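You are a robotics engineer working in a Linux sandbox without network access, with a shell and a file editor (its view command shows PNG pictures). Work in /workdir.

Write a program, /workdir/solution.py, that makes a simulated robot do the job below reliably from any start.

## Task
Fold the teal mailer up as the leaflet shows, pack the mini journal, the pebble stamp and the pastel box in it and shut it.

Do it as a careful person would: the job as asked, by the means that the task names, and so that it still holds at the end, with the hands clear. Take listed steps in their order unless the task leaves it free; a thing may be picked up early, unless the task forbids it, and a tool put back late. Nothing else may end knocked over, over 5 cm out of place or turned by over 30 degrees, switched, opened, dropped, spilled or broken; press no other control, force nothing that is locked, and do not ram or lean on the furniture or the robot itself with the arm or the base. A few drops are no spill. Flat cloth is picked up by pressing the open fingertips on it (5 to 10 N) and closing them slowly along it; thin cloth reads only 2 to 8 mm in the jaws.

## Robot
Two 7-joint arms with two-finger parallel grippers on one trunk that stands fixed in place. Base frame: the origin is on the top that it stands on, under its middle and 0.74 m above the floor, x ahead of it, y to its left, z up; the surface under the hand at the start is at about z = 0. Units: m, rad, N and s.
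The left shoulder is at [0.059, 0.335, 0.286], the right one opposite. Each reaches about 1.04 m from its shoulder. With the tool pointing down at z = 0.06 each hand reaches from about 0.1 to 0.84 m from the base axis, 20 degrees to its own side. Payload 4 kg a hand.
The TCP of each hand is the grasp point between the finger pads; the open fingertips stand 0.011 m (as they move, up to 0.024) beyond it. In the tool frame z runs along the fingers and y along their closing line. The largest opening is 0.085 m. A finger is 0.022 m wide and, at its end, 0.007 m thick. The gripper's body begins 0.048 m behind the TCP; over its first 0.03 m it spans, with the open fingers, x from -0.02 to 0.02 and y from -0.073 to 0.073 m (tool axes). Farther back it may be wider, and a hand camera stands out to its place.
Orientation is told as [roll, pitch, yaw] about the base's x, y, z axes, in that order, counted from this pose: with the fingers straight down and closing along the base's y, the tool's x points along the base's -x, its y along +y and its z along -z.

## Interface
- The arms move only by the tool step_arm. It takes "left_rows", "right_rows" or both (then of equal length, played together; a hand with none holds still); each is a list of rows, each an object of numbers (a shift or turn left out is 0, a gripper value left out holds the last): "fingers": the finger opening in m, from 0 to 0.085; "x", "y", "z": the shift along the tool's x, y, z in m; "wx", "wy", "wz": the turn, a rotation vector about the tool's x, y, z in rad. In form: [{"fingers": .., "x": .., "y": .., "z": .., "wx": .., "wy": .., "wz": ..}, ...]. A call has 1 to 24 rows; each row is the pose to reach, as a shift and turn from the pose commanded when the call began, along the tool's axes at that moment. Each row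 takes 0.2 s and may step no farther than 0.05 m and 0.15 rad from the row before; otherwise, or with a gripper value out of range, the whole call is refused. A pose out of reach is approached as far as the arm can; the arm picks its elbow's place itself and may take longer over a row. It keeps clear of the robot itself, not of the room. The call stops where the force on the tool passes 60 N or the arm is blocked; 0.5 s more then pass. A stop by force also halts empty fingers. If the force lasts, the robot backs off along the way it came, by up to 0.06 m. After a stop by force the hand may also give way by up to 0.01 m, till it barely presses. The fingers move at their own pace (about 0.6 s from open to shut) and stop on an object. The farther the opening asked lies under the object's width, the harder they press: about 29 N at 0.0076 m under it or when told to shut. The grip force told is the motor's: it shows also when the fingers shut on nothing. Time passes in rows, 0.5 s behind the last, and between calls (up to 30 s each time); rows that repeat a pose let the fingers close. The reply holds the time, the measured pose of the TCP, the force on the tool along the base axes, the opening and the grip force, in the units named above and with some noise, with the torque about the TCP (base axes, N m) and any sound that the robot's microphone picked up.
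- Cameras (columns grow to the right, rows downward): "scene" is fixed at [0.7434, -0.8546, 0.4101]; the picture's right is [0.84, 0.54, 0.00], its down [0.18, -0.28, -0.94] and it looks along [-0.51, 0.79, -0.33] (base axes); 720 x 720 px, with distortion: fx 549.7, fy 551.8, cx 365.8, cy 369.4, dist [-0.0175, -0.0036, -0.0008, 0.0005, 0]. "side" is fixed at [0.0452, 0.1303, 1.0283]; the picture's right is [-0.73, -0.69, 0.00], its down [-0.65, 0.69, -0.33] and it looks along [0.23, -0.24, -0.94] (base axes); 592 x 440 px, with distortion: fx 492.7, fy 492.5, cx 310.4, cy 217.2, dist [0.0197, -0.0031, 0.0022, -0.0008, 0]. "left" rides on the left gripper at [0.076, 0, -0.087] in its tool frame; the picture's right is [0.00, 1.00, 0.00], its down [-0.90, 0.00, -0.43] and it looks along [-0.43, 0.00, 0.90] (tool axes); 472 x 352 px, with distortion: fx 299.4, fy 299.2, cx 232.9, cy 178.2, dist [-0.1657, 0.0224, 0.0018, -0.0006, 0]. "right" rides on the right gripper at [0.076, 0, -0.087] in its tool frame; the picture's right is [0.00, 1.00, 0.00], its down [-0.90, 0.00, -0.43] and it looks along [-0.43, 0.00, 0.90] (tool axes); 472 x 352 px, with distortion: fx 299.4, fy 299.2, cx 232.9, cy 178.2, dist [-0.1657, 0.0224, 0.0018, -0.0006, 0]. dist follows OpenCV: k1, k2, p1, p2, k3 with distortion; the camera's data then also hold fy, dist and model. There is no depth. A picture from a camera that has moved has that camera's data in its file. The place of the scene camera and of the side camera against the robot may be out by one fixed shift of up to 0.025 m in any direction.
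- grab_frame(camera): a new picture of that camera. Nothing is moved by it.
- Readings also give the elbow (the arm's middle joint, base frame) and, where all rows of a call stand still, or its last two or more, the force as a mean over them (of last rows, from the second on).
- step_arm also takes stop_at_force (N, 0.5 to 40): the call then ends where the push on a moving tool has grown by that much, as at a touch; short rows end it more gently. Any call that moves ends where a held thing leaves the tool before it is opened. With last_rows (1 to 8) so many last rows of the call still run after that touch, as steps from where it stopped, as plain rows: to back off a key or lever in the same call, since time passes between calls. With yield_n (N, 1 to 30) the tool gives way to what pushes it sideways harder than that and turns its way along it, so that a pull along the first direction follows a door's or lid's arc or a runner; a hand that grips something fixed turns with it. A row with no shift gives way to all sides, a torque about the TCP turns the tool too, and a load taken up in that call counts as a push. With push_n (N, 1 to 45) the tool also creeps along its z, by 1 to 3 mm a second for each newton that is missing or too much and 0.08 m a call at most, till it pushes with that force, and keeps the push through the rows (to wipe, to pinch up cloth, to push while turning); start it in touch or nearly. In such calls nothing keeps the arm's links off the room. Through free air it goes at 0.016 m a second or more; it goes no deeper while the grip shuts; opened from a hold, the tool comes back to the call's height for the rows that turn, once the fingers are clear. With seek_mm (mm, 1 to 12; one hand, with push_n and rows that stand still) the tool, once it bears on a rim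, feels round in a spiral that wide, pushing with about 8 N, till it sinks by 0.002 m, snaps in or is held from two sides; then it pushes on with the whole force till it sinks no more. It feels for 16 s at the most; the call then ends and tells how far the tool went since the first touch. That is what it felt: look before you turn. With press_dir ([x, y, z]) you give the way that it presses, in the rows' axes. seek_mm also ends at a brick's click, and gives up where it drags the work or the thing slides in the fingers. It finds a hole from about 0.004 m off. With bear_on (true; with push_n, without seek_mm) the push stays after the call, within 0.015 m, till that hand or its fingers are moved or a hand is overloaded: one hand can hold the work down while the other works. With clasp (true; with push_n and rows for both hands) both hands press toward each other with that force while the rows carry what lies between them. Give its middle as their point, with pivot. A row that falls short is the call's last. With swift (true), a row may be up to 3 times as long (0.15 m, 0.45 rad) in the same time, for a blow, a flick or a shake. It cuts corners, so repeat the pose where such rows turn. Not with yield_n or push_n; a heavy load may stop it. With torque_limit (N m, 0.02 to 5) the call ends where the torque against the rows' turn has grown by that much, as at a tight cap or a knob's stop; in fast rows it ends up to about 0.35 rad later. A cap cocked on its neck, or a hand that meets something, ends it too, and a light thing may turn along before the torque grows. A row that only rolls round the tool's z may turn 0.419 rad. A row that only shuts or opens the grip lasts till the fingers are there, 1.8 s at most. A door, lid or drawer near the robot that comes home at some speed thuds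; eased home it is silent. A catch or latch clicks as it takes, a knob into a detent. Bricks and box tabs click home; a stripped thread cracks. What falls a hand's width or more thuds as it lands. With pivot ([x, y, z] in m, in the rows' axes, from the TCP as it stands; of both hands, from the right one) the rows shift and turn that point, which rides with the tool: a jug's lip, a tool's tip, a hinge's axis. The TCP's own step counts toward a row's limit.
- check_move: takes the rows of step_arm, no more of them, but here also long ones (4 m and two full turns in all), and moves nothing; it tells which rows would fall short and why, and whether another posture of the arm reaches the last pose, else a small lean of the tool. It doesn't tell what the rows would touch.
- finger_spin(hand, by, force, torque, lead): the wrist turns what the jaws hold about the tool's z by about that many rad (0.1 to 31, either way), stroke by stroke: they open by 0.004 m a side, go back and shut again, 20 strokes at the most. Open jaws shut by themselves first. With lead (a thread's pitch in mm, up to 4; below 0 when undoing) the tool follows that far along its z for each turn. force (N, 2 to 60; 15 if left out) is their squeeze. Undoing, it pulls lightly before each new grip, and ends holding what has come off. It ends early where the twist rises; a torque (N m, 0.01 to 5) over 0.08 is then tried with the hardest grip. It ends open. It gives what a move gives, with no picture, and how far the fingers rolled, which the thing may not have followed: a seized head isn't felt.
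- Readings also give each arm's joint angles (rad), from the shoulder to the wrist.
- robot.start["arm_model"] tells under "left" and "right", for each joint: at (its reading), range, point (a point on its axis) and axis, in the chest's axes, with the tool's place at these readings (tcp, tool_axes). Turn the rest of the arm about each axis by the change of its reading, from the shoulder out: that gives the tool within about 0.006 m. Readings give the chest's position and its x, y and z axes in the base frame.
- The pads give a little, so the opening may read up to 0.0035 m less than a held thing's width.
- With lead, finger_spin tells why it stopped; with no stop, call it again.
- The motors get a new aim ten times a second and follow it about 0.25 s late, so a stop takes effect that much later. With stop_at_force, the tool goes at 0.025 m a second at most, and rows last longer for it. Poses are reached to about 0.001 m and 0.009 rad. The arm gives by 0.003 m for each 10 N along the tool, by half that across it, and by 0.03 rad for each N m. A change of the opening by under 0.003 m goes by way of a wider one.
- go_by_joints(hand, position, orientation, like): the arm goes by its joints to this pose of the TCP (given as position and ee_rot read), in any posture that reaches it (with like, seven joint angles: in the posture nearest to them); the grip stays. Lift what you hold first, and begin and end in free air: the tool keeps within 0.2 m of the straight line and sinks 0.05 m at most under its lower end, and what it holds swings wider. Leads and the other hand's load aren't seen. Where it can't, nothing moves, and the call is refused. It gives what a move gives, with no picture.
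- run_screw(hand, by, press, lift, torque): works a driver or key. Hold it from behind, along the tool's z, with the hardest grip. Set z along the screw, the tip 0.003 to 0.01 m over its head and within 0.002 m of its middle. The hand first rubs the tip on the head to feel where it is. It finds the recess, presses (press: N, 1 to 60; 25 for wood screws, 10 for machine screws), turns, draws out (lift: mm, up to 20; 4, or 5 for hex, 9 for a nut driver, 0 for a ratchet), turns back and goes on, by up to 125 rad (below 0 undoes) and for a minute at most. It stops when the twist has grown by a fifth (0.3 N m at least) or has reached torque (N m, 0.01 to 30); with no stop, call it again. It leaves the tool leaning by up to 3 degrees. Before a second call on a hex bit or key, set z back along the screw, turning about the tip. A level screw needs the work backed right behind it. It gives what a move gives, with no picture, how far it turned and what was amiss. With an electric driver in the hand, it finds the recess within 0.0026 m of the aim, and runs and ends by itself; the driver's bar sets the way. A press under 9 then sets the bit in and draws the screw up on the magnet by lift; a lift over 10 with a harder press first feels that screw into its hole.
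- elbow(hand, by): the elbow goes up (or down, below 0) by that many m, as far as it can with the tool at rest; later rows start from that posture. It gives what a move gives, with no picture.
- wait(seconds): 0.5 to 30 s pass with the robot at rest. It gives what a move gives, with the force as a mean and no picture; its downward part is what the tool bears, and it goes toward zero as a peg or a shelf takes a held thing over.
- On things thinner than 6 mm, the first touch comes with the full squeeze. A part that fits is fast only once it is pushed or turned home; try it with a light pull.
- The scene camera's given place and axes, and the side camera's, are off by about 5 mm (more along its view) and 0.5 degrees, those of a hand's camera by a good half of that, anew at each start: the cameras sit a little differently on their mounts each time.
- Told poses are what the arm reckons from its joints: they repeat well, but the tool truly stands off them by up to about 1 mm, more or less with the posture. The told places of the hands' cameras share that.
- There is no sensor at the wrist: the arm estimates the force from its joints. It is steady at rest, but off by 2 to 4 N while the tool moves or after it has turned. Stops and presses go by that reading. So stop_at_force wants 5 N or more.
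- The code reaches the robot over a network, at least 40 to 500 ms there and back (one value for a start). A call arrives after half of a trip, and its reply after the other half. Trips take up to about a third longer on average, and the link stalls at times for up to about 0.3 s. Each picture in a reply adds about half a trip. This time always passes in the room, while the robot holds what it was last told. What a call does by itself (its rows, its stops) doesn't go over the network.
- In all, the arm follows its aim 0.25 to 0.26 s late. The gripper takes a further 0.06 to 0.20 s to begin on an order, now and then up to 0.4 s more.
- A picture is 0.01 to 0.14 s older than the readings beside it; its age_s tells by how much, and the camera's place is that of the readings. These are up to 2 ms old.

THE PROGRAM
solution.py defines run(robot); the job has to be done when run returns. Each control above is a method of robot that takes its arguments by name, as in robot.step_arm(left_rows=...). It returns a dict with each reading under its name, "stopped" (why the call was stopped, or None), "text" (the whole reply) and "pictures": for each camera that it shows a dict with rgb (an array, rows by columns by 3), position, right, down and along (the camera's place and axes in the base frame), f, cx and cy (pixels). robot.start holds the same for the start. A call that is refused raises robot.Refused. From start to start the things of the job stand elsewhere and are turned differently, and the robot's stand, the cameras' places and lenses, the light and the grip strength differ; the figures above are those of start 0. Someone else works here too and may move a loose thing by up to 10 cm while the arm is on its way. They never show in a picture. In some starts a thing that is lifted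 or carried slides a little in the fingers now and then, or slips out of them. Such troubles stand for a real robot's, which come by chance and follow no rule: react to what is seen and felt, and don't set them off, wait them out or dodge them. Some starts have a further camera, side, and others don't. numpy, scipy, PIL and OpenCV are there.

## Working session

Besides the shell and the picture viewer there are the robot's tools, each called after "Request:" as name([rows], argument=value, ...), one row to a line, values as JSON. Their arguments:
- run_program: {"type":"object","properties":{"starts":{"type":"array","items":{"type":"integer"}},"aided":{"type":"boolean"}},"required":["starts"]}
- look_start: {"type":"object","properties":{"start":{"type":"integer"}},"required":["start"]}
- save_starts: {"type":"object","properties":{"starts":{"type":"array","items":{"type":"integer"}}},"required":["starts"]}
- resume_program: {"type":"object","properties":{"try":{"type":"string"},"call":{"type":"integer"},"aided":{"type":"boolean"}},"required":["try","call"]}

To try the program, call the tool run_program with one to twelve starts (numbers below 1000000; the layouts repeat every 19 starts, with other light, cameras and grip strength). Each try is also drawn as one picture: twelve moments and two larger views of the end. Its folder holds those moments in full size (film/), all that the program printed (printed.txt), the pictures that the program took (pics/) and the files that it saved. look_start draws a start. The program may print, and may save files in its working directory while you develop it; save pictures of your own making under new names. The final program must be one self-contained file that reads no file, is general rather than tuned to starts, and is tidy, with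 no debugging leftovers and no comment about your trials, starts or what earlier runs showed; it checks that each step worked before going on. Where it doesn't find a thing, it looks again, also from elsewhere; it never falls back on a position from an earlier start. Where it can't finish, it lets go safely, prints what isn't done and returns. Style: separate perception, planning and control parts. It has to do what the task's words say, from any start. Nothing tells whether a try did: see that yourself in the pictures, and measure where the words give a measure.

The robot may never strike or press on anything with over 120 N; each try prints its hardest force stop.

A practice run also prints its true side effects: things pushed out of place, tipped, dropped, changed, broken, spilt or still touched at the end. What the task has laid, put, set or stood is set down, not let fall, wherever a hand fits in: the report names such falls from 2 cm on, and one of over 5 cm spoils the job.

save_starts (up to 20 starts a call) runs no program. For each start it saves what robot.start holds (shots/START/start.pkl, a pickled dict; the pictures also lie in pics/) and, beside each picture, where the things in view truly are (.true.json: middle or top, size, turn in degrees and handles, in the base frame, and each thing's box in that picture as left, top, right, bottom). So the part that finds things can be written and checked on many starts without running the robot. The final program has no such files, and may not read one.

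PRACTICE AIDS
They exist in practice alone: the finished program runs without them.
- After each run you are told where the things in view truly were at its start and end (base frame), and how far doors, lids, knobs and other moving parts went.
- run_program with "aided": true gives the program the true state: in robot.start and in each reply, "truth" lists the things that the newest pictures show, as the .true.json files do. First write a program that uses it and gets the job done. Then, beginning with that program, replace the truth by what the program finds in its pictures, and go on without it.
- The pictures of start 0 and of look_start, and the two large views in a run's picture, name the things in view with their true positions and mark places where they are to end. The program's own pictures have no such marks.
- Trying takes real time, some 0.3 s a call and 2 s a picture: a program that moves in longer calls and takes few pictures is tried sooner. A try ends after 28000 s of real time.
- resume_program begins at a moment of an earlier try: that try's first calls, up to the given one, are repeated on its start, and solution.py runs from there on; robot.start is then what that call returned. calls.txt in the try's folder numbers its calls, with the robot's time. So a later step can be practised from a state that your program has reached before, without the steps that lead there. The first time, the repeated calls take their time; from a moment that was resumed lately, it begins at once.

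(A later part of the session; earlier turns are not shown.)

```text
truly, parts that move: teal mailer right front ear turns from 90 (shut) to 0 (open) degrees: -0 at the start, -75.3 to 152.6 on the way, 89.5 at the end; teal mailer front wall turns from 90 (shut) to 0 (open) degrees: 0 at the start, 0 to 161.7 on the way, 87.1 at the end; teal mailer right outer wall turns from 90 (shut) to 0 (open) degrees: -0 at the start, -0.2 to 90.5 on the way, 89.6 at the end; teal mailer right wall top turns from 90 (shut) to 0 (open) degrees: 0 at the start, -2.4 to 99.3 on the way, 93 at the end; teal mailer right inner wall turns from 90 (shut) to 0 (open) degrees: 0 at the start, -0.1 to 110.3 on the way, 86.4 at the end; teal mailer right back ear turns from 90 (shut) to 0 (open) degrees: 0 at the start, -73 to 151.9 on the way, 89.5 at the end; teal mailer left front ear turns from 90 (shut) to 0 (open) degrees: -0 at the start, -75.3 to 154 on the way, 89.5 at the end; teal mailer back wall turns from 90 (shut) to 0 (open) degrees: -0 at the start, -0 to 159.4 on the way, 91.2 at the end

start 936: the program ran to its end; ended at 2047 s after 955 calls; force stops 0; side effects: none; picture: runs/034_start936/film.png
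truly, at the start (base frame, m): teal mailer middle [0.287, -0.229, 0.002], turned 89.0 degrees; mini journal middle [0.205, 0.297, 0.015], turned 39.0 degrees; teal mailer inside top [0.283, -0.229, 0.003], turned 89.0 degrees; pebble stamp middle [0.267, 0.211, 0.016], turned 30.0 degrees; pastel box middle [0.319, 0.128, 0.015], turned 38.0 degrees; teal mailer front wall middle [0.375, -0.231, 0.002], turned to 0.0 degrees (shut 90.0, open 0.0); teal mailer right front ear middle [0.377, -0.111, 0.002], turned to -0.0 degrees (shut 90.0, open 0.0); teal mailer left front ear middle [0.371, -0.351, 0.002], turned to -0.0 degrees (shut 90.0, open 0.0); teal mailer right outer wall middle [0.29, -0.099, 0.002], turned to -0.0 degrees (shut 90.0, open 0.0); teal mailer left outer wall middle [0.284, -0.359, 0.002], turned to -0.0 degrees (shut 90.0, open 0.0); teal mailer right wall top middle [0.291, -0.064, 0.002], turned to 0.0 degrees (shut 90.0, open 0.0); teal mailer left wall top middle [0.283, -0.394, 0.002], turned to 0.0 degrees (shut 90.0, open 0.0); narrow walnut board middle [0.26, 0.218, 0.003], turned 35.0 degrees; teal mailer right inner wall middle [0.292, -0.03, 0.002], turned to 0.0 degrees (shut 90.0, open 0.0); teal mailer left inner wall middle [0.282, -0.428, 0.002], turned to 0.0 degrees (shut 90.0, open 0.0); teal mailer back wall middle [0.199, -0.227, 0.002], turned to -0.0 degrees (shut 90.0, open 0.0)
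truly, at the end (base frame, m): teal mailer middle [0.266, -0.11, 0.002], turned -29.0 degrees; teal mailer right wall top middle [0.349, -0.156, 0.064], turned to 94.5 degrees (shut 90.0, open 0.0); teal mailer right front ear middle [0.334, -0.184, 0.032], turned to 89.5 degrees (shut 90.0, open 0.0); teal mailer right lid wing middle [0.343, -0.151, 0.039], turned to 89.8 degrees (shut 90.0, open 0.0); teal mailer right outer wall middle [0.352, -0.157, 0.033], turned to 89.6 degrees (shut 90.0, open 0.0); teal mailer right inner wall middle [0.346, -0.154, 0.033], turned to 84.8 degrees (shut 90.0, open 0.0); teal mailer lid middle [0.266, -0.11, 0.062], turned to 91.2 degrees (shut 90.0, open 0.0); narrow walnut board middle [0.26, 0.218, 0.003], turned 35.0 degrees; teal mailer front wall middle [0.238, -0.16, 0.033], turned to 89.0 degrees (shut 90.0, open 0.0); teal mailer tuck flap middle [0.24, -0.157, 0.032], turned to 88.4 degrees (shut 90.0, open 0.0); teal mailer back wall middle [0.293, -0.061, 0.033], turned to 91.2 degrees (shut 90.0, open 0.0)
truly, parts that move: teal mailer front wall turns from 90 (shut) to 0 (open) degrees: 0 at the start, 0 to 161.5 on the way, 89 at the end; teal mailer right front ear turns from 90 (shut) to 0 (open) degrees: -0 at the start, -74.9 to 153.8 on the way, 89.5 at the end; teal mailer left front ear turns from 90 (shut) to 0 (open) degrees: -0 at the start, -74.9 to 153.9 on the way, 89.5 at the end; teal mailer right outer wall turns from 90 (shut) to 0 (open) degrees: -0 at the start, -0.2 to 90.4 on the way, 89.6 at the end; teal mailer left outer wall turns from 90 (shut) to 0 (open) degrees: -0 at the start, -0.1 to 90.5 on the way, 89.6 at the end; teal mailer right wall top turns from 90 (shut) to 0 (open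) degrees: 0 at the start, -2.8 to 97.9 on the way, 94.5 at the end; teal mailer left wall top turns from 90 (shut) to 0 (open) degrees: 0 at the start, -1.3 to 98.4 on the way, 91.7 at the end; teal mailer right inner wall turns from 90 (shut) to 0 (open) degrees: 0 at the start, 0 to 100.4 on the way, 84.8 at the end

start 958: the program ran to its end; ended at 1438 s after 836 calls; force stops 0; side effects: none; picture: runs/034_start958/film.png
truly, at the start (base frame, m): teal mailer middle [0.388, -0.19, 0.002], turned 115.0 degrees; mini journal middle [0.319, 0.313, 0.015], turned 14.0 degrees; teal mailer inside top [0.384, -0.192, 0.003], turned 115.0 degrees; pebble stamp middle [0.338, 0.209, 0.016], turned 5.0 degrees; pastel box middle [0.351, 0.112, 0.015], turned 13.0 degrees; teal mailer left front ear middle [0.517, -0.263, 0.002], turned to -0.0 degrees (shut 90.0, open 0.0); teal mailer front wall middle [0.468, -0.153, 0.002], turned to 0.0 degrees (shut 90.0, open 0.0); teal mailer left outer wall middle [0.442, -0.308, 0.002], turned to -0.0 degrees (shut 90.0, open 0.0); narrow walnut board middle [0.335, 0.218, 0.003], turned 10.0 degrees; teal mailer left wall top middle [0.457, -0.34, 0.002], turned to 0.0 degrees (shut 90.0, open 0.0); teal mailer left inner wall middle [0.471, -0.371, 0.002], turned to 0.0 degrees (shut 90.0, open 0.0); teal mailer left back ear middle [0.359, -0.335, 0.002], turned to 0.0 degrees (shut 90.0, open 0.0); teal mailer back wall middle [0.308, -0.227, 0.002], turned to -0.0 degrees (shut 90.0, open 0.0); teal mailer right front ear middle [0.417, -0.045, 0.002], turned to -0.0 degrees (shut 90.0, open 0.0); teal mailer right outer wall middle [0.334, -0.072, 0.002], turned to -0.0 degrees (shut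 90.0, open 0.0); teal mailer right wall top middle [0.319, -0.04, 0.002], turned to 0.0 degrees (shut 90.0, open 0.0)
truly, at the end (base frame, m): teal mailer middle [0.399, -0.216, 0.002], turned 82.0 degrees; teal mailer left wall top middle [0.386, -0.31, 0.064], turned to 92.5 degrees (shut 90.0, open 0.0); teal mailer lid middle [0.399, -0.216, 0.062], turned to 91.2 degrees (shut 90.0, open 0.0); teal mailer left lid wing middle [0.386, -0.301, 0.039], turned to 92.3 degrees (shut 90.0, open 0.0); teal mailer left front ear middle [0.42, -0.315, 0.034], turned to 89.5 degrees (shut 90.0, open 0.0); teal mailer left outer wall middle [0.386, -0.314, 0.033], turned to 89.6 degrees (shut 90.0, open 0.0); teal mailer left inner wall middle [0.387, -0.307, 0.033], turned to 86.9 degrees (shut 90.0, open 0.0); teal mailer front wall middle [0.458, -0.224, 0.033], turned to 84.7 degrees (shut 90.0, open 0.0); teal mailer tuck flap middle [0.452, -0.223, 0.032], turned to 88.3 degrees (shut 90.0, open 0.0); teal mailer back wall middle [0.344, -0.209, 0.033], turned to 91.2 degrees (shut 90.0, open 0.0); teal mailer right wall top middle [0.412, -0.122, 0.064], turned to 92.5 degrees (shut 90.0, open 0.0); teal mailer right lid wing middle [0.41, -0.131, 0.039], turned to 92.6 degrees (shut 90.0, open 0.0); narrow walnut board middle [0.335, 0.218, 0.003], turned 10.0 degrees; teal mailer right inner wall middle [0.411, -0.126, 0.033], turned to 86.9 degrees (shut 90.0, open 0.0); teal mailer right front ear middle [0.446, -0.126, 0.034], turned to 89.5 degrees (shut 90.0, open 0.0); teal mailer right outer wall middle [0.412, -0.118, 0.033], turned to 89.6 degrees (shut 90.0, open 0.0)
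truly, parts that move: teal mailer left front ear turns from 90 (shut) to 0 (open) degrees: -0 at the start, -73.7 to 151.3 on the way, 89.5 at the end; teal mailer front wall turns from 90 (shut) to 0 (open) degrees: 0 at the start, 0 to 161.2 on the way, 84.7 at the end; teal mailer left outer wall turns from 90 (shut) to 0 (open) degrees: -0 at the start, -0.2 to 90.4 on the way, 89.6 at the end; teal mailer left wall top turns from 90 (shut) to 0 (open) degrees: 0 at the start, -1.2 to 99.1 on the way, 92.5 at the end; teal mailer left inner wall turns from 90 (shut) to 0 (open) degrees: 0 at the start, 0 to 109.8 on the way, 86.9 at the end; teal mailer left back ear turns from 90 (shut) to 0 (open) degrees: 0 at the start, -74.8 to 151.5 on the way, 89.5 at the end; teal mailer back wall turns from 90 (shut) to 0 (open) degrees: -0 at the start, -0.1 to 160 on the way, 91.2 at the end; teal mailer right front ear turns from 90 (shut) to 0 (open) degrees: -0 at the start, -73.7 to 153.7 on the way, 89.5 at the end

start 980: the program ran to its end; ended at 1532 s after 865 calls; force stops 0; side effects: none; picture: runs/034_start980/film.png
truly, at the start (base frame, m): teal mailer middle [0.381, 0.294, 0.002], turned 64.0 degrees; mini journal middle [0.183, 0.587, 0.015], turned -176.0 degrees; teal mailer inside top [0.377, 0.296, 0.003], turned 64.0 degrees; pebble stamp middle [0.181, 0.693, 0.016], turned 175.0 degrees; pastel box middle [0.185, 0.791, 0.015], turned -177.0 degrees; narrow walnut board middle [0.183, 0.683, 0.003], turned 180.0 degrees; teal mailer left front ear middle [0.405, 0.148, 0.002], turned to -0.0 degrees (shut 90.0, open 0.0); teal mailer left inner wall middle [0.292, 0.115, 0.002], turned to 0.0 degrees (shut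 90.0, open 0.0); teal mailer left wall top middle [0.307, 0.146, 0.002], turned to 0.0 degrees (shut 90.0, open 0.0); teal mailer left outer wall middle [0.323, 0.177, 0.002], turned to -0.0 degrees (shut 90.0, open 0.0); teal mailer left back ear middle [0.25, 0.225, 0.002], turned to 0.0 degrees (shut 90.0, open 0.0); teal mailer front wall middle [0.459, 0.255, 0.002], turned to 0.0 degrees (shut 90.0, open 0.0); teal mailer tuck flap middle [0.15, 0.408, 0.002], turned to -0.0 degrees (shut 90.0, open 0.0); teal mailer back wall middle [0.302, 0.333, 0.002], turned to -0.0 degrees (shut 90.0, open 0.0); teal mailer right lid wing middle [0.273, 0.47, 0.002], turned to 0.0 degrees (shut 90.0, open 0.0); teal mailer left lid wing middle [0.175, 0.273, 0.002], turned to 0.0 degrees (shut 90.0, open 0.0)
truly, at the end (base frame, m): teal mailer middle [0.355, 0.266, 0.002], turned 100.0 degrees; teal mailer right wall top middle [0.338, 0.359, 0.065], turned to 88.5 degrees (shut 90.0, open 0.0); teal mailer lid middle [0.355, 0.266, 0.062], turned to 91.2 degrees (shut 90.0, open 0.0); teal mailer right lid wing middle [0.339, 0.35, 0.039], turned to 93.9 degrees (shut 90.0, open 0.0); teal mailer front wall middle [0.411, 0.276, 0.033], turned to 89.0 degrees (shut 90.0, open 0.0); teal mailer tuck flap middle [0.408, 0.275, 0.032], turned to 88.4 degrees (shut 90.0, open 0.0); teal mailer right inner wall middle [0.339, 0.356, 0.034], turned to 90.9 degrees (shut 90.0, open 0.0); teal mailer right outer wall middle [0.338, 0.363, 0.033], turned to 89.6 degrees (shut 90.0, open 0.0); teal mailer left wall top middle [0.372, 0.172, 0.064], turned to 93.4 degrees (shut 90.0, open 0.0); teal mailer back wall middle [0.3, 0.256, 0.033], turned to 91.2 degrees (shut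 90.0, open 0.0); teal mailer left lid wing middle [0.369, 0.18, 0.039], turned to 90.8 degrees (shut 90.0, open 0.0); teal mailer left outer wall middle [0.372, 0.169, 0.033], turned to 89.6 degrees (shut 90.0, open 0.0); yellow t-shirt middle [0.226, -0.58, 0.035], its own corners (two of the hem, then the upper outer ends) [[0.307, -0.585, 0.002], [0.231, -0.603, 0.001], [0.209, -0.482, 0.001], [0.287, -0.653, 0.003]], the middle of its top edge [0.134, -0.527, 0.002], 17% lying open
truly, parts that move: teal mailer left front ear turns from 90 (shut) to 0 (open) degrees: -0 at the start, -68.3 to 154.7 on the way, 89.5 at the end; teal mailer left inner wall turns from 90 (shut) to 0 (open) degrees: 0 at the start, -0.1 to 99.5 on the way, 85.9 at the end; teal mailer left wall top turns from 90 (shut) to 0 (open) degrees: 0 at the start, -1.8 to 100.8 on the way, 93.4 at the end; teal mailer left outer wall turns from 90 (shut) to 0 (open) degrees: -0 at the start, -0.2 to 90.5 on the way, 89.6 at the end; teal mailer left back ear turns from 90 (shut) to 0 (open) degrees: 0 at the start, -75.4 to 151.3 on the way, 89.5 at the end; teal mailer front wall turns from 90 (shut) to 0 (open) degrees: 0 at the start, 0 to 159.6 on the way, 89 at the end; teal mailer tuck flap turns from 90 (shut) to 0 (open) degrees: -0 at the start, -10.2 to 105.8 on the way, 88.4 at the end; teal mailer back wall turns from 90 (shut) to 0 (open) degrees: -0 at the start, -0.1 to 160.1 on the way, 91.2 at the end
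```

```bash
cd /workdir && ls runs | tail -14 && wc -l src/*.py && python3 dev/lg2.py runs/034_start899 | sed 's/<[^>]*>//g' | cut -c1-400 | tail -30
```

```text
033_start738
033_start759
034_start761
034_start782
034_start805
034_start826
034_start849
034_start871
034_start886
034_start899
034_start912
034_start936
034_start958
034_start980
   113 src/a_head.py
   216 src/b_models.py
    96 src/c_1views.py
   152 src/c_2mailer.py
   100 src/c_3things.py
    97 src/c_4room.py
   442 src/d_strokes.py
   361 src/e_planner.py
   149 src/f_rig.py
   118 src/g_hands.py
   162 src/h_eyes.py
   238 src/i_job.py
  2244 total
== runs/034_start899
calibrate True 6 [2. -1.2 -0.5]  f:journal 0.87 [-1.3 -3.4 -1. ] f:pastel 0.90 [-2.5 -2.8 0. ] f:stamp 0.88 [-1.4 -2.7 -1. ] f:board 0.65 [-1.8 -4.7 0. ] calibrate True 12 [0.8 0.8 -0.2]  f:journal 0.80 [-0.5 -0.8 -1. ] f:pastel 0.90 [-0.8 -0.4 0. ] f:stamp 0.84 [-0.1 -1. -1. ] f:board 0.54 [-0.6 -2.5 -1.5] m-32r lever10 m29r lever1 
#prise tuck flap c82 m29r lever1 BOX 212 -277 -117.4 H35/14 .in[-8 1 2] w0 .lift[-7 1 4] w0 tuck=49 BOX 212 -279 -117.4 VT48 
#prise front wall c105 m-31r lever10 SLIDE from [0.211 -0.279 -2.05 ] tuck=42 BOX 266 -194 -72.1 SLID to [0.266 -0.194 -1.258] t316 m28r lever10 H36/19 .in[10 0 2] w0 .lift[7 0 5] w0 front=54 VT54 
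#raise back wall c148 m29l H38/15 tuck=18 back=47 VT49 
#crease back wall c170 m14l H38/13 P28/17 -0 tuck=16 lid=-34 rbe=-43 back=91 VT92 
#crease front wall c201 m23r H36/19 P10/5 -0 rfe=-39 front=96 lfe=-39 VT95 
#fold right front ear c228 m13r lbe=-43 H36/19 rfe=90 front=88 VT91 
#fold right back ear c260 m-1000N SLIDE from [0.268 -0.193 -1.272] back=82 front=90 BOX 322 -373 -24.9 SLID to [0.321 -0.375 -0.431] t593 m29l  H39/13  lid=-38 rbe=90 back=85 VT92 
#fold left front ear c305 m30r  H35/27  BOX 323 -375 -25.0 lfe=90 VT92 
#fold left back ear c331 m25r H37/26 back=83 lbe=90 VT89 
#square back wall c354 m30r rbe=88 back=88 BOX 322 -376 -27.4 VT88 
#prise left inner wall c370 m-1000N SLIDE from [0.322 -0.378 -0.477] back=81 BOX 321 -244 5.3 SLID to [0.321 -0.246 0.09 ] t777 m24r H34/28 BOX 323 -247 5.3 .in[0 -10 3] w0 .lift[0 -6 5] w0 liw=52 BOX 322 -245 5.2 VT55 
#raise left outer wall c415 m29r H36/20 low=48 liw=29 VT48 
#iron left wall top c442 m19r H36/20 P33/12 -11 back=86 low=52 lwt=56 liw=32 BOX 323 -247 5.2 VT50 
#roll left inner wall c472 m29r H37/21 .shut[0 0 -3] w9 heard: click, click P31/13 -10 low=90 lwt=94 liw=86 VT88 
#prise right inner wall c501 m20l H36/13 .in[1 12 2] w0 .lift[0 4 6] w0 riw=53 BOX 326 -249 6.0 VT55 
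#raise right outer wall c526 m29l H40/15 riw=28 VT48 
#iron right wall top c549 m29l H38/15 rbe=90 P33/19 -4 riw=31 rwt=58 VT54 
#roll right inner wall c574 m29l row=52 H40/15 .shut[2 1 -1] w9 heard: click, click P31/17 -4 riw=86 rwt=93 row=90 VT88 
#square front wall c604 m30l VT89 
#fold right lid wing c620 m-73r SLIDE from [0.325 -0.251 0.114] BOX 347 -282 -8.5 SLID to [0.346 -0.283 -0.149] t1179 m12l H41/14 rlw=91 lid=-10 VT88 
#fold left lid wing c663 m27r H36/24 back=90 llw=92 BOX 349 -284 -7.6 VT88 
#fold tuck flap c690 m29l liw=88 tuck=57 lid=-31 back=85 lwt=92 VT56 
#pack mini journal c715 L f:journal 0.72 [-0.3 -2.2 -1. ] m25r f:journal 0.87 [-0.3 -0.7 -1. ] m25r . w55 z28 TOUCH min -2 20 z3 L f:journal 0.89 [0.8 1.4 0.5] m30r L f:journal 0.86 [1.3 1. -0.5] min -6 50 z3 yaw10 
#pack pastel box c781 L f:pastel 0.85 [-0.3 -1.2 0. ] m20r f:pastel 0.90 [-1.4 -0.1 0. ] m20r . w40 z32 TOUCH min -6 50 z3 yaw10; pas -1 -23 z3 L f:pastel 0.93 [-1.3 -1.1 0.5] m30r L f:pastel 0.87 [-0.1 -1.9 -0.5] min -6 50 z3 yaw10; pas -6 -60 z3 yaw-14 
#pack pebble stamp c844 L f:stamp 0.87 [-0. -0.5 -1. ] m21r f:stamp 0.83 [-1. -0.5 -1. ] m21r . w36 z34 TOUCH min -6 50 z3 yaw10; pas -5 -62 z3 yaw-13; peb -3 -10 z3 BOX 350 -285 -7.9 L f:stamp 0.82 [-1.6 -0.5 0.5] min -7 57 z3 yaw8; pas -7 -65 z3 yaw-8; peb -3 -9 z3 yaw-0 
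#shut lid c887 m23l H36/12 tuck=100 lid=78 back=91 BOX 364 -287 -15.3 VT78 The mailer is folded, packed and shut. 
#end c915 min -7 56 z3 yaw7; pas -7 -65 z3 yaw-8; peb -2 -10 z3
```

```bash
cd /workdir && cat src/d_strokes.py
```

```text
# ======================================================================
# Planning: the strokes, in the mailer frame
# ======================================================================

HOLD_FORCE = 36.0
CREASE_FORCE = 38.0
CREASE_DWELL = 9.0
SLOW = 8.0


@dataclass
class Key:
    """A pose on a stroke.

    `pace` is the length of the rows that lead to it. With `feel` a touch on the way there ends the stroke.
    With `push` the hand goes toward it only till it presses with that force.
    """
    tcp: np.ndarray
    tool: np.ndarray
    opening: float = 0.0
    pace: float = 0.02
    dwell: float = 0.0
    feel: bool = False
    push: float = 0.0
    mark: str = None

    def placed(self, place):
        origin, axes = frame_of(place)
        return replace(self, tcp=origin + axes @ self.tcp, tool=axes @ self.tool)


@dataclass
class Step:
    """One fold: ways to hold the card down, ways to make the stroke, and the angles it leaves.

    The first of these angles may fall short by `shortfall`; `mishap` gives the angles of a fold gone wrong,
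    and `sound` is heard when it succeeds. With `in_line` the stroke pushes hard along X and would turn
    the card unless it is held in line with that push.
    """
    name: str
    holds: list
    strokes: list
    leaves: dict
    shortfall: float = 22.0
    workers: tuple = HANDS
    in_line: bool = False
    mishap: dict = None
    sound: str = ""


def key(point, tool, opening=0.0, contact=(0, 0), pace=20.0, **more):
    """The pose that puts a place on the fingertips (`contact`, along the tool's x and y) at a point."""
    tcp = np.asarray(point, float) - tool @ [*contact, fingertip_lead(opening)]
    return Key(tcp * MM, tool, opening * MM, pace * MM, **more)


def variants(stroke, *fixed, **choices):
    return [stroke(*fixed, **dict(zip(choices, values))) for values in itertools.product(*choices.values())]


def way_out(keys, stop):
    """Keys that lead out of a stroke from where it stopped: backward, unless its work lies behind it."""
    offsets = np.array([np.append(k.tcp - stop.tcp, k.opening - stop.opening) for k in keys])
    passed = np.argmin(norm(offsets[:-1]) + norm(offsets[1:]) - norm(np.diff(offsets, axis=0))) + 1
    way = keys[passed + 1:] if any(k.dwell >= 1 for k in keys[:passed]) else keys[:passed][::-1]
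    return [Key(k.tcp, k.tool, k.opening, SLOW * MM) for k in way if not k.push]


def lower_side(axis):
    return -np.sign(round(axis[2], 3))


def hold(spot, toward, tilt, height=CARD, depth=28.0):
    """Press the shut fingers on the card. They lean only along their stiff direction."""
    tool = lean(heading(toward), tilt) @ upright(heading(toward))
    contact = (FINGER_HALF_WIDTH * lower_side(tool[:, 0]), 0)
    point = np.append(spot, height)
    return [key(point - 90 * tool[:, 2], tool, 0, contact), key(point + 6 * Z, tool, 0, contact),
            key(point - 7 * Z, tool, 0, contact, 5), key(point - depth * Z, tool, 0, contact, push=HOLD_FORCE)]


def side_wall_holds():
    return [hold((15, 112 * s), 90 * s, 25, WALL - 3, 17) for s in SIDES]


def pinch(point, tool):
    """Come down over an upright panel and shut the fingers on it."""
    point = np.asarray(point, float)
    return [key(point - 70 * tool[:, 2], tool, 60), key(point, tool, 60), key(point, tool, 0, dwell=0.8)]


def take_handle(crease, outward, splay, along, sway, flip):
    """Pinch a raised panel on a crease across X. The jaws draw it upright from `splay` mm farther out."""
    def at(out, z, opening, **more):
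        return key([crease + out * outward, along, z], lean(Y, sway) @ upright(Y * flip), opening, **more)

    return [at(13, 95, 80), at(13, 30, 80), at(2 + splay, 30, 25, pace=5), at(0, 30, 0, pace=4, dwell=0.8)]


def drop_handle(keys):
    return [replace(keys[-2], dwell=0.6), keys[1], keys[0]]


def square_front_wall(sway, flip):
    """Pinch the front wall upright, since folding its ears has pushed it outward."""
    keys = take_handle(HALF_DEPTH, 1, 0, 0, sway, flip)
    return keys + [replace(keys[-1], dwell=3)] + drop_handle(keys)


def square_back_wall(side, tilt):
    """Pull the back wall upright by one of its ears."""
    keys = pinch([-22, (EAR_CREASE + CARD / 2) * side, 25], lean(X, tilt) @ upright(X))
    pivot, turn = np.array([-HALF_DEPTH, 0, CARD / 2]) * MM, lean(X, 13)
    pulled = Key(pivot + turn @ (keys[-1].tcp - pivot), turn @ keys[-1].tool, pace=3 * MM, dwell=3)
    return keys + [pulled, replace(pulled, opening=keys[0].opening, dwell=0.6), keys[0]]


def handles(folds):
    """Ways to take hold of the mailer in order to slide it."""
    for name, crease, outward in (("front wall", HALF_DEPTH, 1), ("tuck flap", -HALF_DEPTH - WALL - LID, -1)):
        if folds.get(name, 0) > 35:
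            splay = 20 if folds[name] < 70 else 0
            return variants(take_handle, crease, outward, splay, along=(40, -40), sway=(0, -20, 20), flip=(1, -1))
    return []


def pinch_side_wall(side, tilt):
    return pinch([22, (SIDE_CREASE - WALL_TOP / 2) * side, 38], lean(X, tilt) @ upright(X))


class Edge:
    """Poses of the side of the shut fingers against a panel whose crease lies `crease` mm out."""

    def __init__(self, outward, crease, along, sway, flip):
        self.outward, self.crease, self.along, self.sway, self.flip = outward, crease, along, sway, flip

    def at(self, out, z, tilt=0.0, **more):
        across = np.cross(Z, self.outward)
        tool = lean(self.outward, tilt) @ lean(across, self.sway) @ upright(self.outward * self.flip)
        contact = (-FINGER_HALF_WIDTH * self.flip, FINGER_THICKNESS * lower_side(tool[:, 1]))
        return key(self.outward * (self.crease + out) + across * self.along + Z * z, tool, 0, contact, **more)

    def bend(self, radius, angle, tilt=0.0, **more):
        out, z = polar(radius, angle) + polar(CARD / 2, angle - 90)
        return self.at(out, CARD / 2 + z, tilt, **more)

    def prise(self, length, bite=11.0):
        """Push against the edge of a flat panel and lift it by friction."""
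        keys = [self.at(length + 7, 40), self.at(length + 7, 4), self.at(length + 6, -1.5, pace=SLOW),
                self.at(length - bite, -3.2, pace=SLOW, mark="in")]
        for angle in np.linspace(0, 55, 9)[1:]:
            out, z = polar(length - bite, angle) + polar(CARD, angle - 90)
            keys.append(self.at(out, CARD / 2 + z))
        keys[-1].mark = "lift"
        return keys

    def overbend(self, depth, tilt):
        """Bend a raised wall nearly flat, pressing down to a height of `depth`, and let the crease set."""
        return ([self.bend(52, angle, tilt) for angle in (85, 100, 115, 128, 140)]
                + [self.at(-44, 20, tilt, pace=SLOW), self.at(-45, depth, tilt, push=CREASE_FORCE, dwell=CREASE_DWELL)]
                + [self.bend(53, angle, tilt) for angle in (145, 125, 100)])


def prise_flap(outward, crease, length, along, sway, flip):
    """Lift a flat panel and bend it enough to stay half up."""
    edge = Edge(outward, crease, along, sway, flip)
    return (edge.prise(length) + [edge.bend(length - 11, angle) for angle in (68, 85, 100)]
            + [edge.bend(length - 11, 110, dwell=1), edge.at(10, length - 4), edge.at(length, length),
               edge.at(length, 85)])


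def crease_front_wall(along, sway, tilt, flip):
    edge = Edge(X, HALF_DEPTH, along, sway, flip)
    way_in = [edge.at(65, 90, tilt), edge.at(62, 30, tilt), edge.at(22, 42, tilt)]
    return way_in + edge.overbend(12, tilt) + [edge.at(25, 52, tilt), edge.at(50, 90, tilt)]


def raise_back_wall(along, sway, flip):
    """Pinch the tuck flap and pull the lid and the back wall up by it."""
    def at(out, z, opening=0, tilt=0, **more):
        tool = lean(X, tilt) @ lean(Y, sway) @ upright(Y * flip)
        return key([-HALF_DEPTH - out, along, z], tool, opening, **more)

    def arc(angle, opening=0, tilt=0, stretch=0, up=28.5, **more):
        out, z = polar(WALL + LID + stretch, angle) + polar(up, 90 + tilt)
        return at(out, z + CARD / 2, opening, tilt, **more)

    return ([at(186, 75, 80), at(186, 30, 80), at(175, 30, 25, pace=5), arc(0, dwell=0.6, mark="pinch")]
            + [arc(angle, stretch=min(5, angle / 10)) for angle in np.arange(12.5, 100, 12.5)]
            + [arc(100, stretch=5, dwell=5, mark="up"), arc(85, stretch=2), arc(70), arc(55, tilt=10),
               arc(40, tilt=25, mark="re"), arc(45, 60, dwell=0.5), arc(45, 60, up=80)])


def crease_back_wall(along, sway, tilt):
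    """Push the lid upright from behind and overbend the back wall; the holding hand bends the lid back.

    The hand rises with the tuck flap, whose edge would catch on the wrist if it slid along it.
    """
    edge = Edge(-X, HALF_DEPTH, along, sway, 1)
    way_in = [(190, 110, 0), (182, 10, 5), (138, 5, tilt + 2), (95, 38, tilt + 2), (45, 52, tilt), (18, 48, tilt)]
    retreat = [(23, 40, tilt), (63, 20, tilt), (155, 20, 0), (165, 100, 0)]
    return [edge.at(*pose) for pose in way_in] + edge.overbend(2, tilt) + [edge.at(*pose) for pose in retreat]


def fold_ear(end, side):
    """Sweep an ear inwards from far out, since overbending its wall has splayed it.

    At a back ear the hand also has to lean clear of the lid's wing.
    """
    wide, sway = (25, 0) if end > 0 else (42, 7)

    def at(x, y, z, tilt, sway=0, **more):
        return key([x * end, y * side, z], lean(X, sway) @ lean(Y * side, tilt) @ upright(X), **more)

    def bend(angle, radius=38, tilt=25, sway=sway, **more):
        normal = polar(1, angle)
        standoff = CARD / 2 + np.abs(normal) @ [FINGER_HALF_WIDTH, FINGER_THICKNESS + 1]
        x, y = [HALF_DEPTH + CARD / 2, EAR_CREASE] + polar(radius, angle + 90) + standoff * normal
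        return at(x, y, 13, tilt, sway, **more)

    return [at(122, 195, 75, wide), at(122, 130, 13, wide), at(92, 134, 13, wide), bend(0, 44, wide, 0, mark="b"),
            bend(30, 44, wide, 0), bend(60, 38, (wide + 25) / 2), bend(90), bend(120), bend(138),
            bend(156, dwell=CREASE_DWELL, mark="over"), bend(120), at(24, 110, 13, 25, sway), at(24, 135, 13, 25, sway),
            at(20, 160, 70, 25)]


def prise_inner_wall(side, along, sway):
    edge = Edge(Y * side, SIDE_CREASE + WALL + WALL_TOP / 2, -along * side, sway, 1)
    return (edge.prise(INNER_WALL + WALL_TOP / 2) + [edge.bend(52, 68, 5), edge.bend(52, 88, 15)]
            + [edge.bend(52, 106, 25, dwell=4, mark="over"), edge.at(13, 58, 20), edge.at(60, 56, 10), edge.at(60, 85, 10)])


def raise_outer_wall(side, sway):
    """Pinch the inner wall and pull the outer wall up by it."""
    tool = lean(X, sway) @ upright(X)

    def at(y, z, opening, **more):
        return key([0, y * side, z], tool, opening, **more)

    def arc(angle, opening=0, **more):
        out, z = polar(WALL, angle) + polar(WALL_TOP, (angle + 90) / 2)
        return at(SIDE_CREASE + out, z + 29.5, opening, **more)

    return ([at(184, 80, 80), at(184, 26, 80), at(168, 34, 25, pace=5), arc(0, dwell=0.6, mark="pinch")]
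            + [arc(angle) for angle in range(15, 90, 15)]
            + [arc(93, dwell=4, mark="up"), arc(75), arc(60), arc(60, 50), at(135, 135, 50)])


def iron_wall_top(side):
    """Lay the inner wall over the ears and press the narrow wall top flat, which would otherwise not bend."""
    edge = Edge(Y * side, SIDE_CREASE, 0, 0, 1)
    return [edge.at(95, 125), edge.at(85, 72), edge.at(45, 80), edge.at(10, 90), edge.at(-14, 88),
            edge.at(-17, 70, pace=SLOW), edge.at(-27, 58, pace=4), edge.at(-28, 42, push=34, dwell=CREASE_DWELL), edge.at(-20, 75, pace=SLOW),
            edge.at(10, 95), edge.at(70, 110)]


def roll_inner_wall(side, sway):
    """One finger rolls the inner wall over the ears; then the jaws squeeze the double wall till its tabs click."""
    def at(y, z, tilt, opening, finger, **more):
        tool = lean(Y * side, tilt) @ lean(X, sway) @ upright(X)
        return key([0, y * side, z], tool, opening, (0, finger * np.sign(tool[1, 1] * side) * opening / 2), **more)

    return [at(195, 90, 30, 50, 1), at(150, 38, 35, 55, 1), at(118, 48, 32, 55, 1), at(98, 52, 28, 50, 1),
            at(98, 50, 12, 44, 1), at(99, 46, 0, 37, 1), at(99, 12, 0, 31, 1, pace=SLOW, dwell=0.4, mark="j"),
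            at(99, 14, 0, 20, 1), at(95, 18, 0, 3, 0, pace=1, dwell=1, mark="shut"), at(95, 10, 0, 7, 0, pace=2, dwell=0.6, mark="k"),
            at(95, 6, 0, 10, 0, pace=2, dwell=1, mark="l"), at(95, 6, 0, 14, 0, dwell=0.6, mark="m"),
            at(95, 10, 0, 40, 0, dwell=0.6), at(95, 80, 0, 40, 0), at(93, 80, 0, 0, 0, dwell=0.6, mark="free"), at(93, 70, 0, 0, 0),
            at(93, 44, 0, 0, 0, push=30, dwell=4), at(93, 70, 0, 0, 0, pace=SLOW), at(100, 110, 0, 0, 0)]


def fold_wing(side, flip):
    """Push the wing forward until the lid stands, then slide the jaws over the lid and the wing."""
    tool = lean(Y * side, 45) @ upright(Y * side * flip)

    def at(back, front, y, z, **more):
        return key([(back + front) / 2, y * side, z], tool, front - back, **more)

    return [at(-140, -140, 195, 125), at(-135, -135, 120, 86), at(-90, -90, 120, 104), at(-52, -52, 118, 116),
            at(-48, -38, 108, 122, mark="c"), at(-90, -38, 102, 124, mark="d"), at(-90, -36, 74, 124, mark="e"), at(-66, -34, 70, 124),
            at(-60, -33, 56, 124, mark="g"), at(-59, -39, 55, 124, dwell=CREASE_DWELL, mark="over"), at(-66, -22, 66, 124),
            at(-78, -20, 90, 126), at(-78, -20, 140, 160)]


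def on_tuck(lid, tuck, along, off=0.0):
    """X and Z of a point `along` the tuck flap and `off` its outside, at the given lid and flap angles."""
    hinge = np.array([-HALF_DEPTH - CARD / 2, WALL + CARD / 2])
    return hinge + polar(LID, 90 - lid) + polar(along, 90 - lid - tuck) + polar(off, 180 - lid - tuck)


def fold_tuck(along, sway, flip):
    """Pinch the tuck flap and fold it forward, which also leans the lid back out of the way."""
    def at(x, z, tilt, opening, **more):
        return key([x, along, z], lean(X, tilt) @ lean(Y, sway) @ upright(Y * flip), opening, **more)

    return ([at(-68, 250, 0, 80), at(-68, 205, 0, 80), at(*on_tuck(-5, 5, 30), 0, 0, pace=5, dwell=0.6, mark="pinch")]
            + [at(*on_tuck(-70 * t, 105 * t, 30), 35 * t, 0) for t in (0.25, 0.5, 0.75)]
            + [at(*on_tuck(-70, 105, 30), 35, 0, dwell=5, mark="over"), at(*on_tuck(-55, 80, 30), 25, 0),
               at(*on_tuck(-38, 58, 30), 20, 0, mark="bent"), at(*on_tuck(-38, 58, 30), 20, 50, dwell=0.4), at(*on_tuck(-38, 58, 80), 20, 50)])


def shut_lid(along, sway, flip):
    """One finger curls the tuck flap in behind the front wall; the other presses the lid home."""
    def at(x, z, tilt, opening, finger, **more):
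        tool = lean(X, tilt) @ lean(Y, sway) @ upright(Y * flip)
        return key([x, along, z], tool, opening, (0, finger * np.sign(tool[0, 1]) * opening / 2), **more)

    curl = ((-35, 58, 0, 0), (-15, 58, 0, 0), (0, 60, 0, 20), (20, 64, 0, 55), (40, 74, 5, 68), (52, 88, 12, 68), (57, 100, 16, 65), (61, 109, 18, 60),
            (66, 109, 20, 58), (71, 107, 20, 58))
    return ([at(-185, 230, 0, 0, 0), at(-175, 160, 0, 0, 0)]
            + [at(*on_tuck(lid, tuck, 36, CARD / 2), tilt, opening, 1, mark=f"L{lid}" if lid > 30 or lid == -15 else None) for lid, tuck, tilt, opening in curl]
            + [at(-3, 76, 10, 70, -1, mark="down"), at(10, 69, 0, 70, -1), at(25, 61, 0, 60, -1, dwell=CREASE_DWELL, mark="press"),
               at(25, 130, 0, 60, -1)])


def folding_steps():
    both, sways = (1, -1), (0, -15, 15)

    def holds(spots, towards, tilts):
        return variants(hold, tilt=tilts, toward=towards, spot=spots)

    def between_walls(y, towards):
        return [hold([0, y] - polar(11 + 0.9 * tilt, toward), toward, tilt) for toward in towards for tilt in (12, 25)]

    beside = [hold((-25, 150 * s), toward * s, tilt) for s in SIDES for toward in (60, 90) for tilt in (10, 25)]
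    steps = [
        Step("prise the front wall", holds([(-28, -55), (-28, 55), (-28, 0)], (90, 270, 135, 225, 180), (15, 30)),
             variants(prise_flap, X, HALF_DEPTH, WALL, along=(35, -35, 70, -70), sway=sways, flip=both),
             {"front wall": 52}, in_line=True),
        Step("prise the tuck flap", holds([(-140, -45), (-140, 45), (-140, 0)], (-90, 90, -45, 45, 0), (15, 30)),
             variants(prise_flap, -X, HALF_DEPTH + WALL + LID, TUCK, along=(30, -30, 48, -48), sway=sways, flip=both),
             {"tuck flap": 52}, in_line=True),
        Step("raise the back wall", holds([(20, -60), (20, 60)], (-90, -45, 0, 45, 90), (18,)),
             variants(raise_back_wall, along=(30, -30), sway=sways, flip=both), {"back wall": 46, "tuck flap": 21}, 15),
        Step("crease the back wall", holds([(24, -55), (24, 55)], (0,), (22,)),
             variants(crease_back_wall, along=(45, -45), sway=sways, tilt=(20,)),
             {"back wall": 90, "lid": -34, "tuck flap": 17, "left back ear": -44, "right back ear": -44}, 7,
             mishap={"back wall": 34, "lid": 80, "tuck flap": -35, "left back ear": 0, "right back ear": 0}),
        Step("crease the front wall", beside,
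             variants(crease_front_wall, along=(35, -35), sway=sways, tilt=(0, 15), flip=both),
             {"front wall": 91, "left front ear": -27, "right front ear": -27}, 7),
    ]
    floor = {s: between_walls(-55 * s, (-90 * s, -45 * s, 0)) for s in SIDES}
    for s, side in SIDES.items():
        for e, end in ((1, "front"), (-1, "back")):
            steps.append(Step(f"fold the {side} {end} ear", floor[s], [fold_ear(e, s)], {f"{side} {end} ear": 88}))
    steps.append(Step("square the back wall", None, variants(square_back_wall, side=SIDES, tilt=(0, 15)),
                      {"back wall": 88}, 8))
    for s, side in reversed(SIDES.items()):
        steps += [
            Step(f"prise the {side} inner wall", holds([(10, 128 * s)], towards=(-90 * s,), tilts=(14,)),
                 variants(prise_inner_wall, s, along=(0,), sway=sways), {f"{side} inner wall": 55}),
            Step(f"raise the {side} outer wall", floor[s], variants(raise_outer_wall, s, sway=(0, 12)),
                 {f"{side} outer wall": 50, f"{side} inner wall": 28}),
            Step(f"iron the {side} wall top", floor[s], [iron_wall_top(s)], {f"{side} wall top": 50}),
            Step(f"roll the {side} inner wall", floor[s], variants(roll_inner_wall, s, sway=(0, 12)),
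                 {f"{side} outer wall": 90, f"{side} wall top": 90, f"{side} inner wall": 90},
                 mishap={f"{side} outer wall": 50, f"{side} wall top": 48, f"{side} inner wall": 65}, sound="click"),
        ]
    steps.append(Step("square the front wall", None, variants(square_front_wall, sway=sways, flip=both),
                      {"front wall": 90}, 10))
    for s, side in SIDES.items():
        steps.append(Step(f"fold the {side} lid wing", holds([(-5, -14 * s)], towards=(0,), tilts=(0,)),
                          variants(fold_wing, s, flip=(1,)), {f"{side} lid wing": 92, "lid": -13}))
    steps.append(Step("fold the tuck flap", variants(pinch_side_wall, side=SIDES, tilt=(15,)),
                      variants(fold_tuck, along=(40, -40), sway=sways, flip=both), {"tuck flap": 57, "lid": -35}))
    return steps


def shutting_step():
    return Step("shut the lid", side_wall_holds(), variants(shut_lid, along=(0,), sway=(0, -15, 15), flip=(1, -1)),
                {"lid": 90, "tuck flap": 90})


GRIP_DEPTH = 10.0
PACKING_X = -4.0
ENTRY_X = 25.0
PACKING_HALF_LENGTH = 76.5
SET_DOWN_Y = 21.0
CARRY_HEIGHTS = (30.0, 82.0)


def on_thing(thing, tilt, foot, slack, spot=(0, 0), **more):
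    """The jaws round a thing whose foot is at a height, `slack` wider than the thing, the camera towards X."""
    return key([*spot, foot + thing.height - GRIP_DEPTH], lean(X, tilt) @ upright(X), thing.width + slack, **more)


def gripping(thing, tilt, foot, spot=(0, 0), **more):
    return replace(on_thing(thing, tilt, foot, 0, spot, **more), opening=(thing.width - 13) * MM)


def pick_up(thing, tilt, level):
    return [on_thing(thing, tilt, 90, WIDE_OPEN - thing.width), on_thing(thing, tilt, 70, 26),
            on_thing(thing, tilt, level + 2, 26, pace=5, feel=True), gripping(thing, tilt, level, dwell=1.0)]


def put_in(thing, tilt, spot):
    """Bring a thing in from the front, clear of the lid's wings, and lower it till it touches."""
    high = CARRY_HEIGHTS[1]
    return [gripping(thing, tilt, high, (ENTRY_X, spot[1])), gripping(thing, tilt, high - 6, spot, pace=SLOW),
            gripping(thing, tilt, 16, spot, pace=5, feel=True), gripping(thing, tilt, CARD - 6, spot, pace=2, feel=True)]


def packing_step(thing, y, hand, tilt):
    return Step(f"pack the {thing.name}", None, [put_in(thing, tilt, (PACKING_X, y))], {}, workers=(hand,))


def footprint(thing, place):
    """The lowest and the highest X and Y (mm) of a thing at a place in the mailer frame."""
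    corners = to_world(place, thing.corners())[:, :2] / MM
    return np.array([corners.min(0), corners.max(0)])


def set_down_y(packed, side):
    """Where to lower a thing: into the widest gap between those packed, but near the middle, where the hand fits."""
    spans = sorted(tuple(footprint(thing, place)[:, 1]) for thing, place in packed.items())
    gaps = np.r_[-PACKING_HALF_LENGTH, np.ravel(spans), PACKING_HALF_LENGTH].reshape(-1, 2)
    return np.clip(gaps[np.diff(gaps).argmax()].mean() + side * SET_DOWN_Y, -SET_DOWN_Y, SET_DOWN_Y)


def push_aside(thing, place, side, tilt):
    """Push a thing along the mailer's floor to its side, stopping short of where the lid's wing comes down."""
    def at(y, z, **more):
        return key([np.clip(place[0] / MM, -15, 15), y * side, z], lean(X, tilt) @ upright(X), **more)

    behind = min(footprint(thing, place)[:, 1] * side) - FINGER_THICKNESS - 5
    crosswise = abs(np.cos(place[2])) > 0.7
    end = PACKING_HALF_LENGTH - (thing.length if crosswise else thing.width) - FINGER_THICKNESS
    return [at(0, 130), at(behind, 50), at(behind, 15, pace=3, feel=True), at(end, 15, pace=5, dwell=0.4),
            at(end - 6, 17, pace=SLOW), at(10, 50), at(0, 130)]


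def pushing_step(thing, place, side, held):
    strokes = variants(push_aside, thing, place, side, tilt=(0, 13, 26))
    return Step(f"push the {thing.name} aside", side_wall_holds() if held else None, strokes, {})


def lies_inside(place):
    return np.all(np.abs(place[:2]) < np.array([HALF_DEPTH, SIDE_CREASE]) * MM)


def lies_aside(thing, place, side):
    return side * place[1] / MM > PACKING_HALF_LENGTH - thing.width / 2 - 6
```

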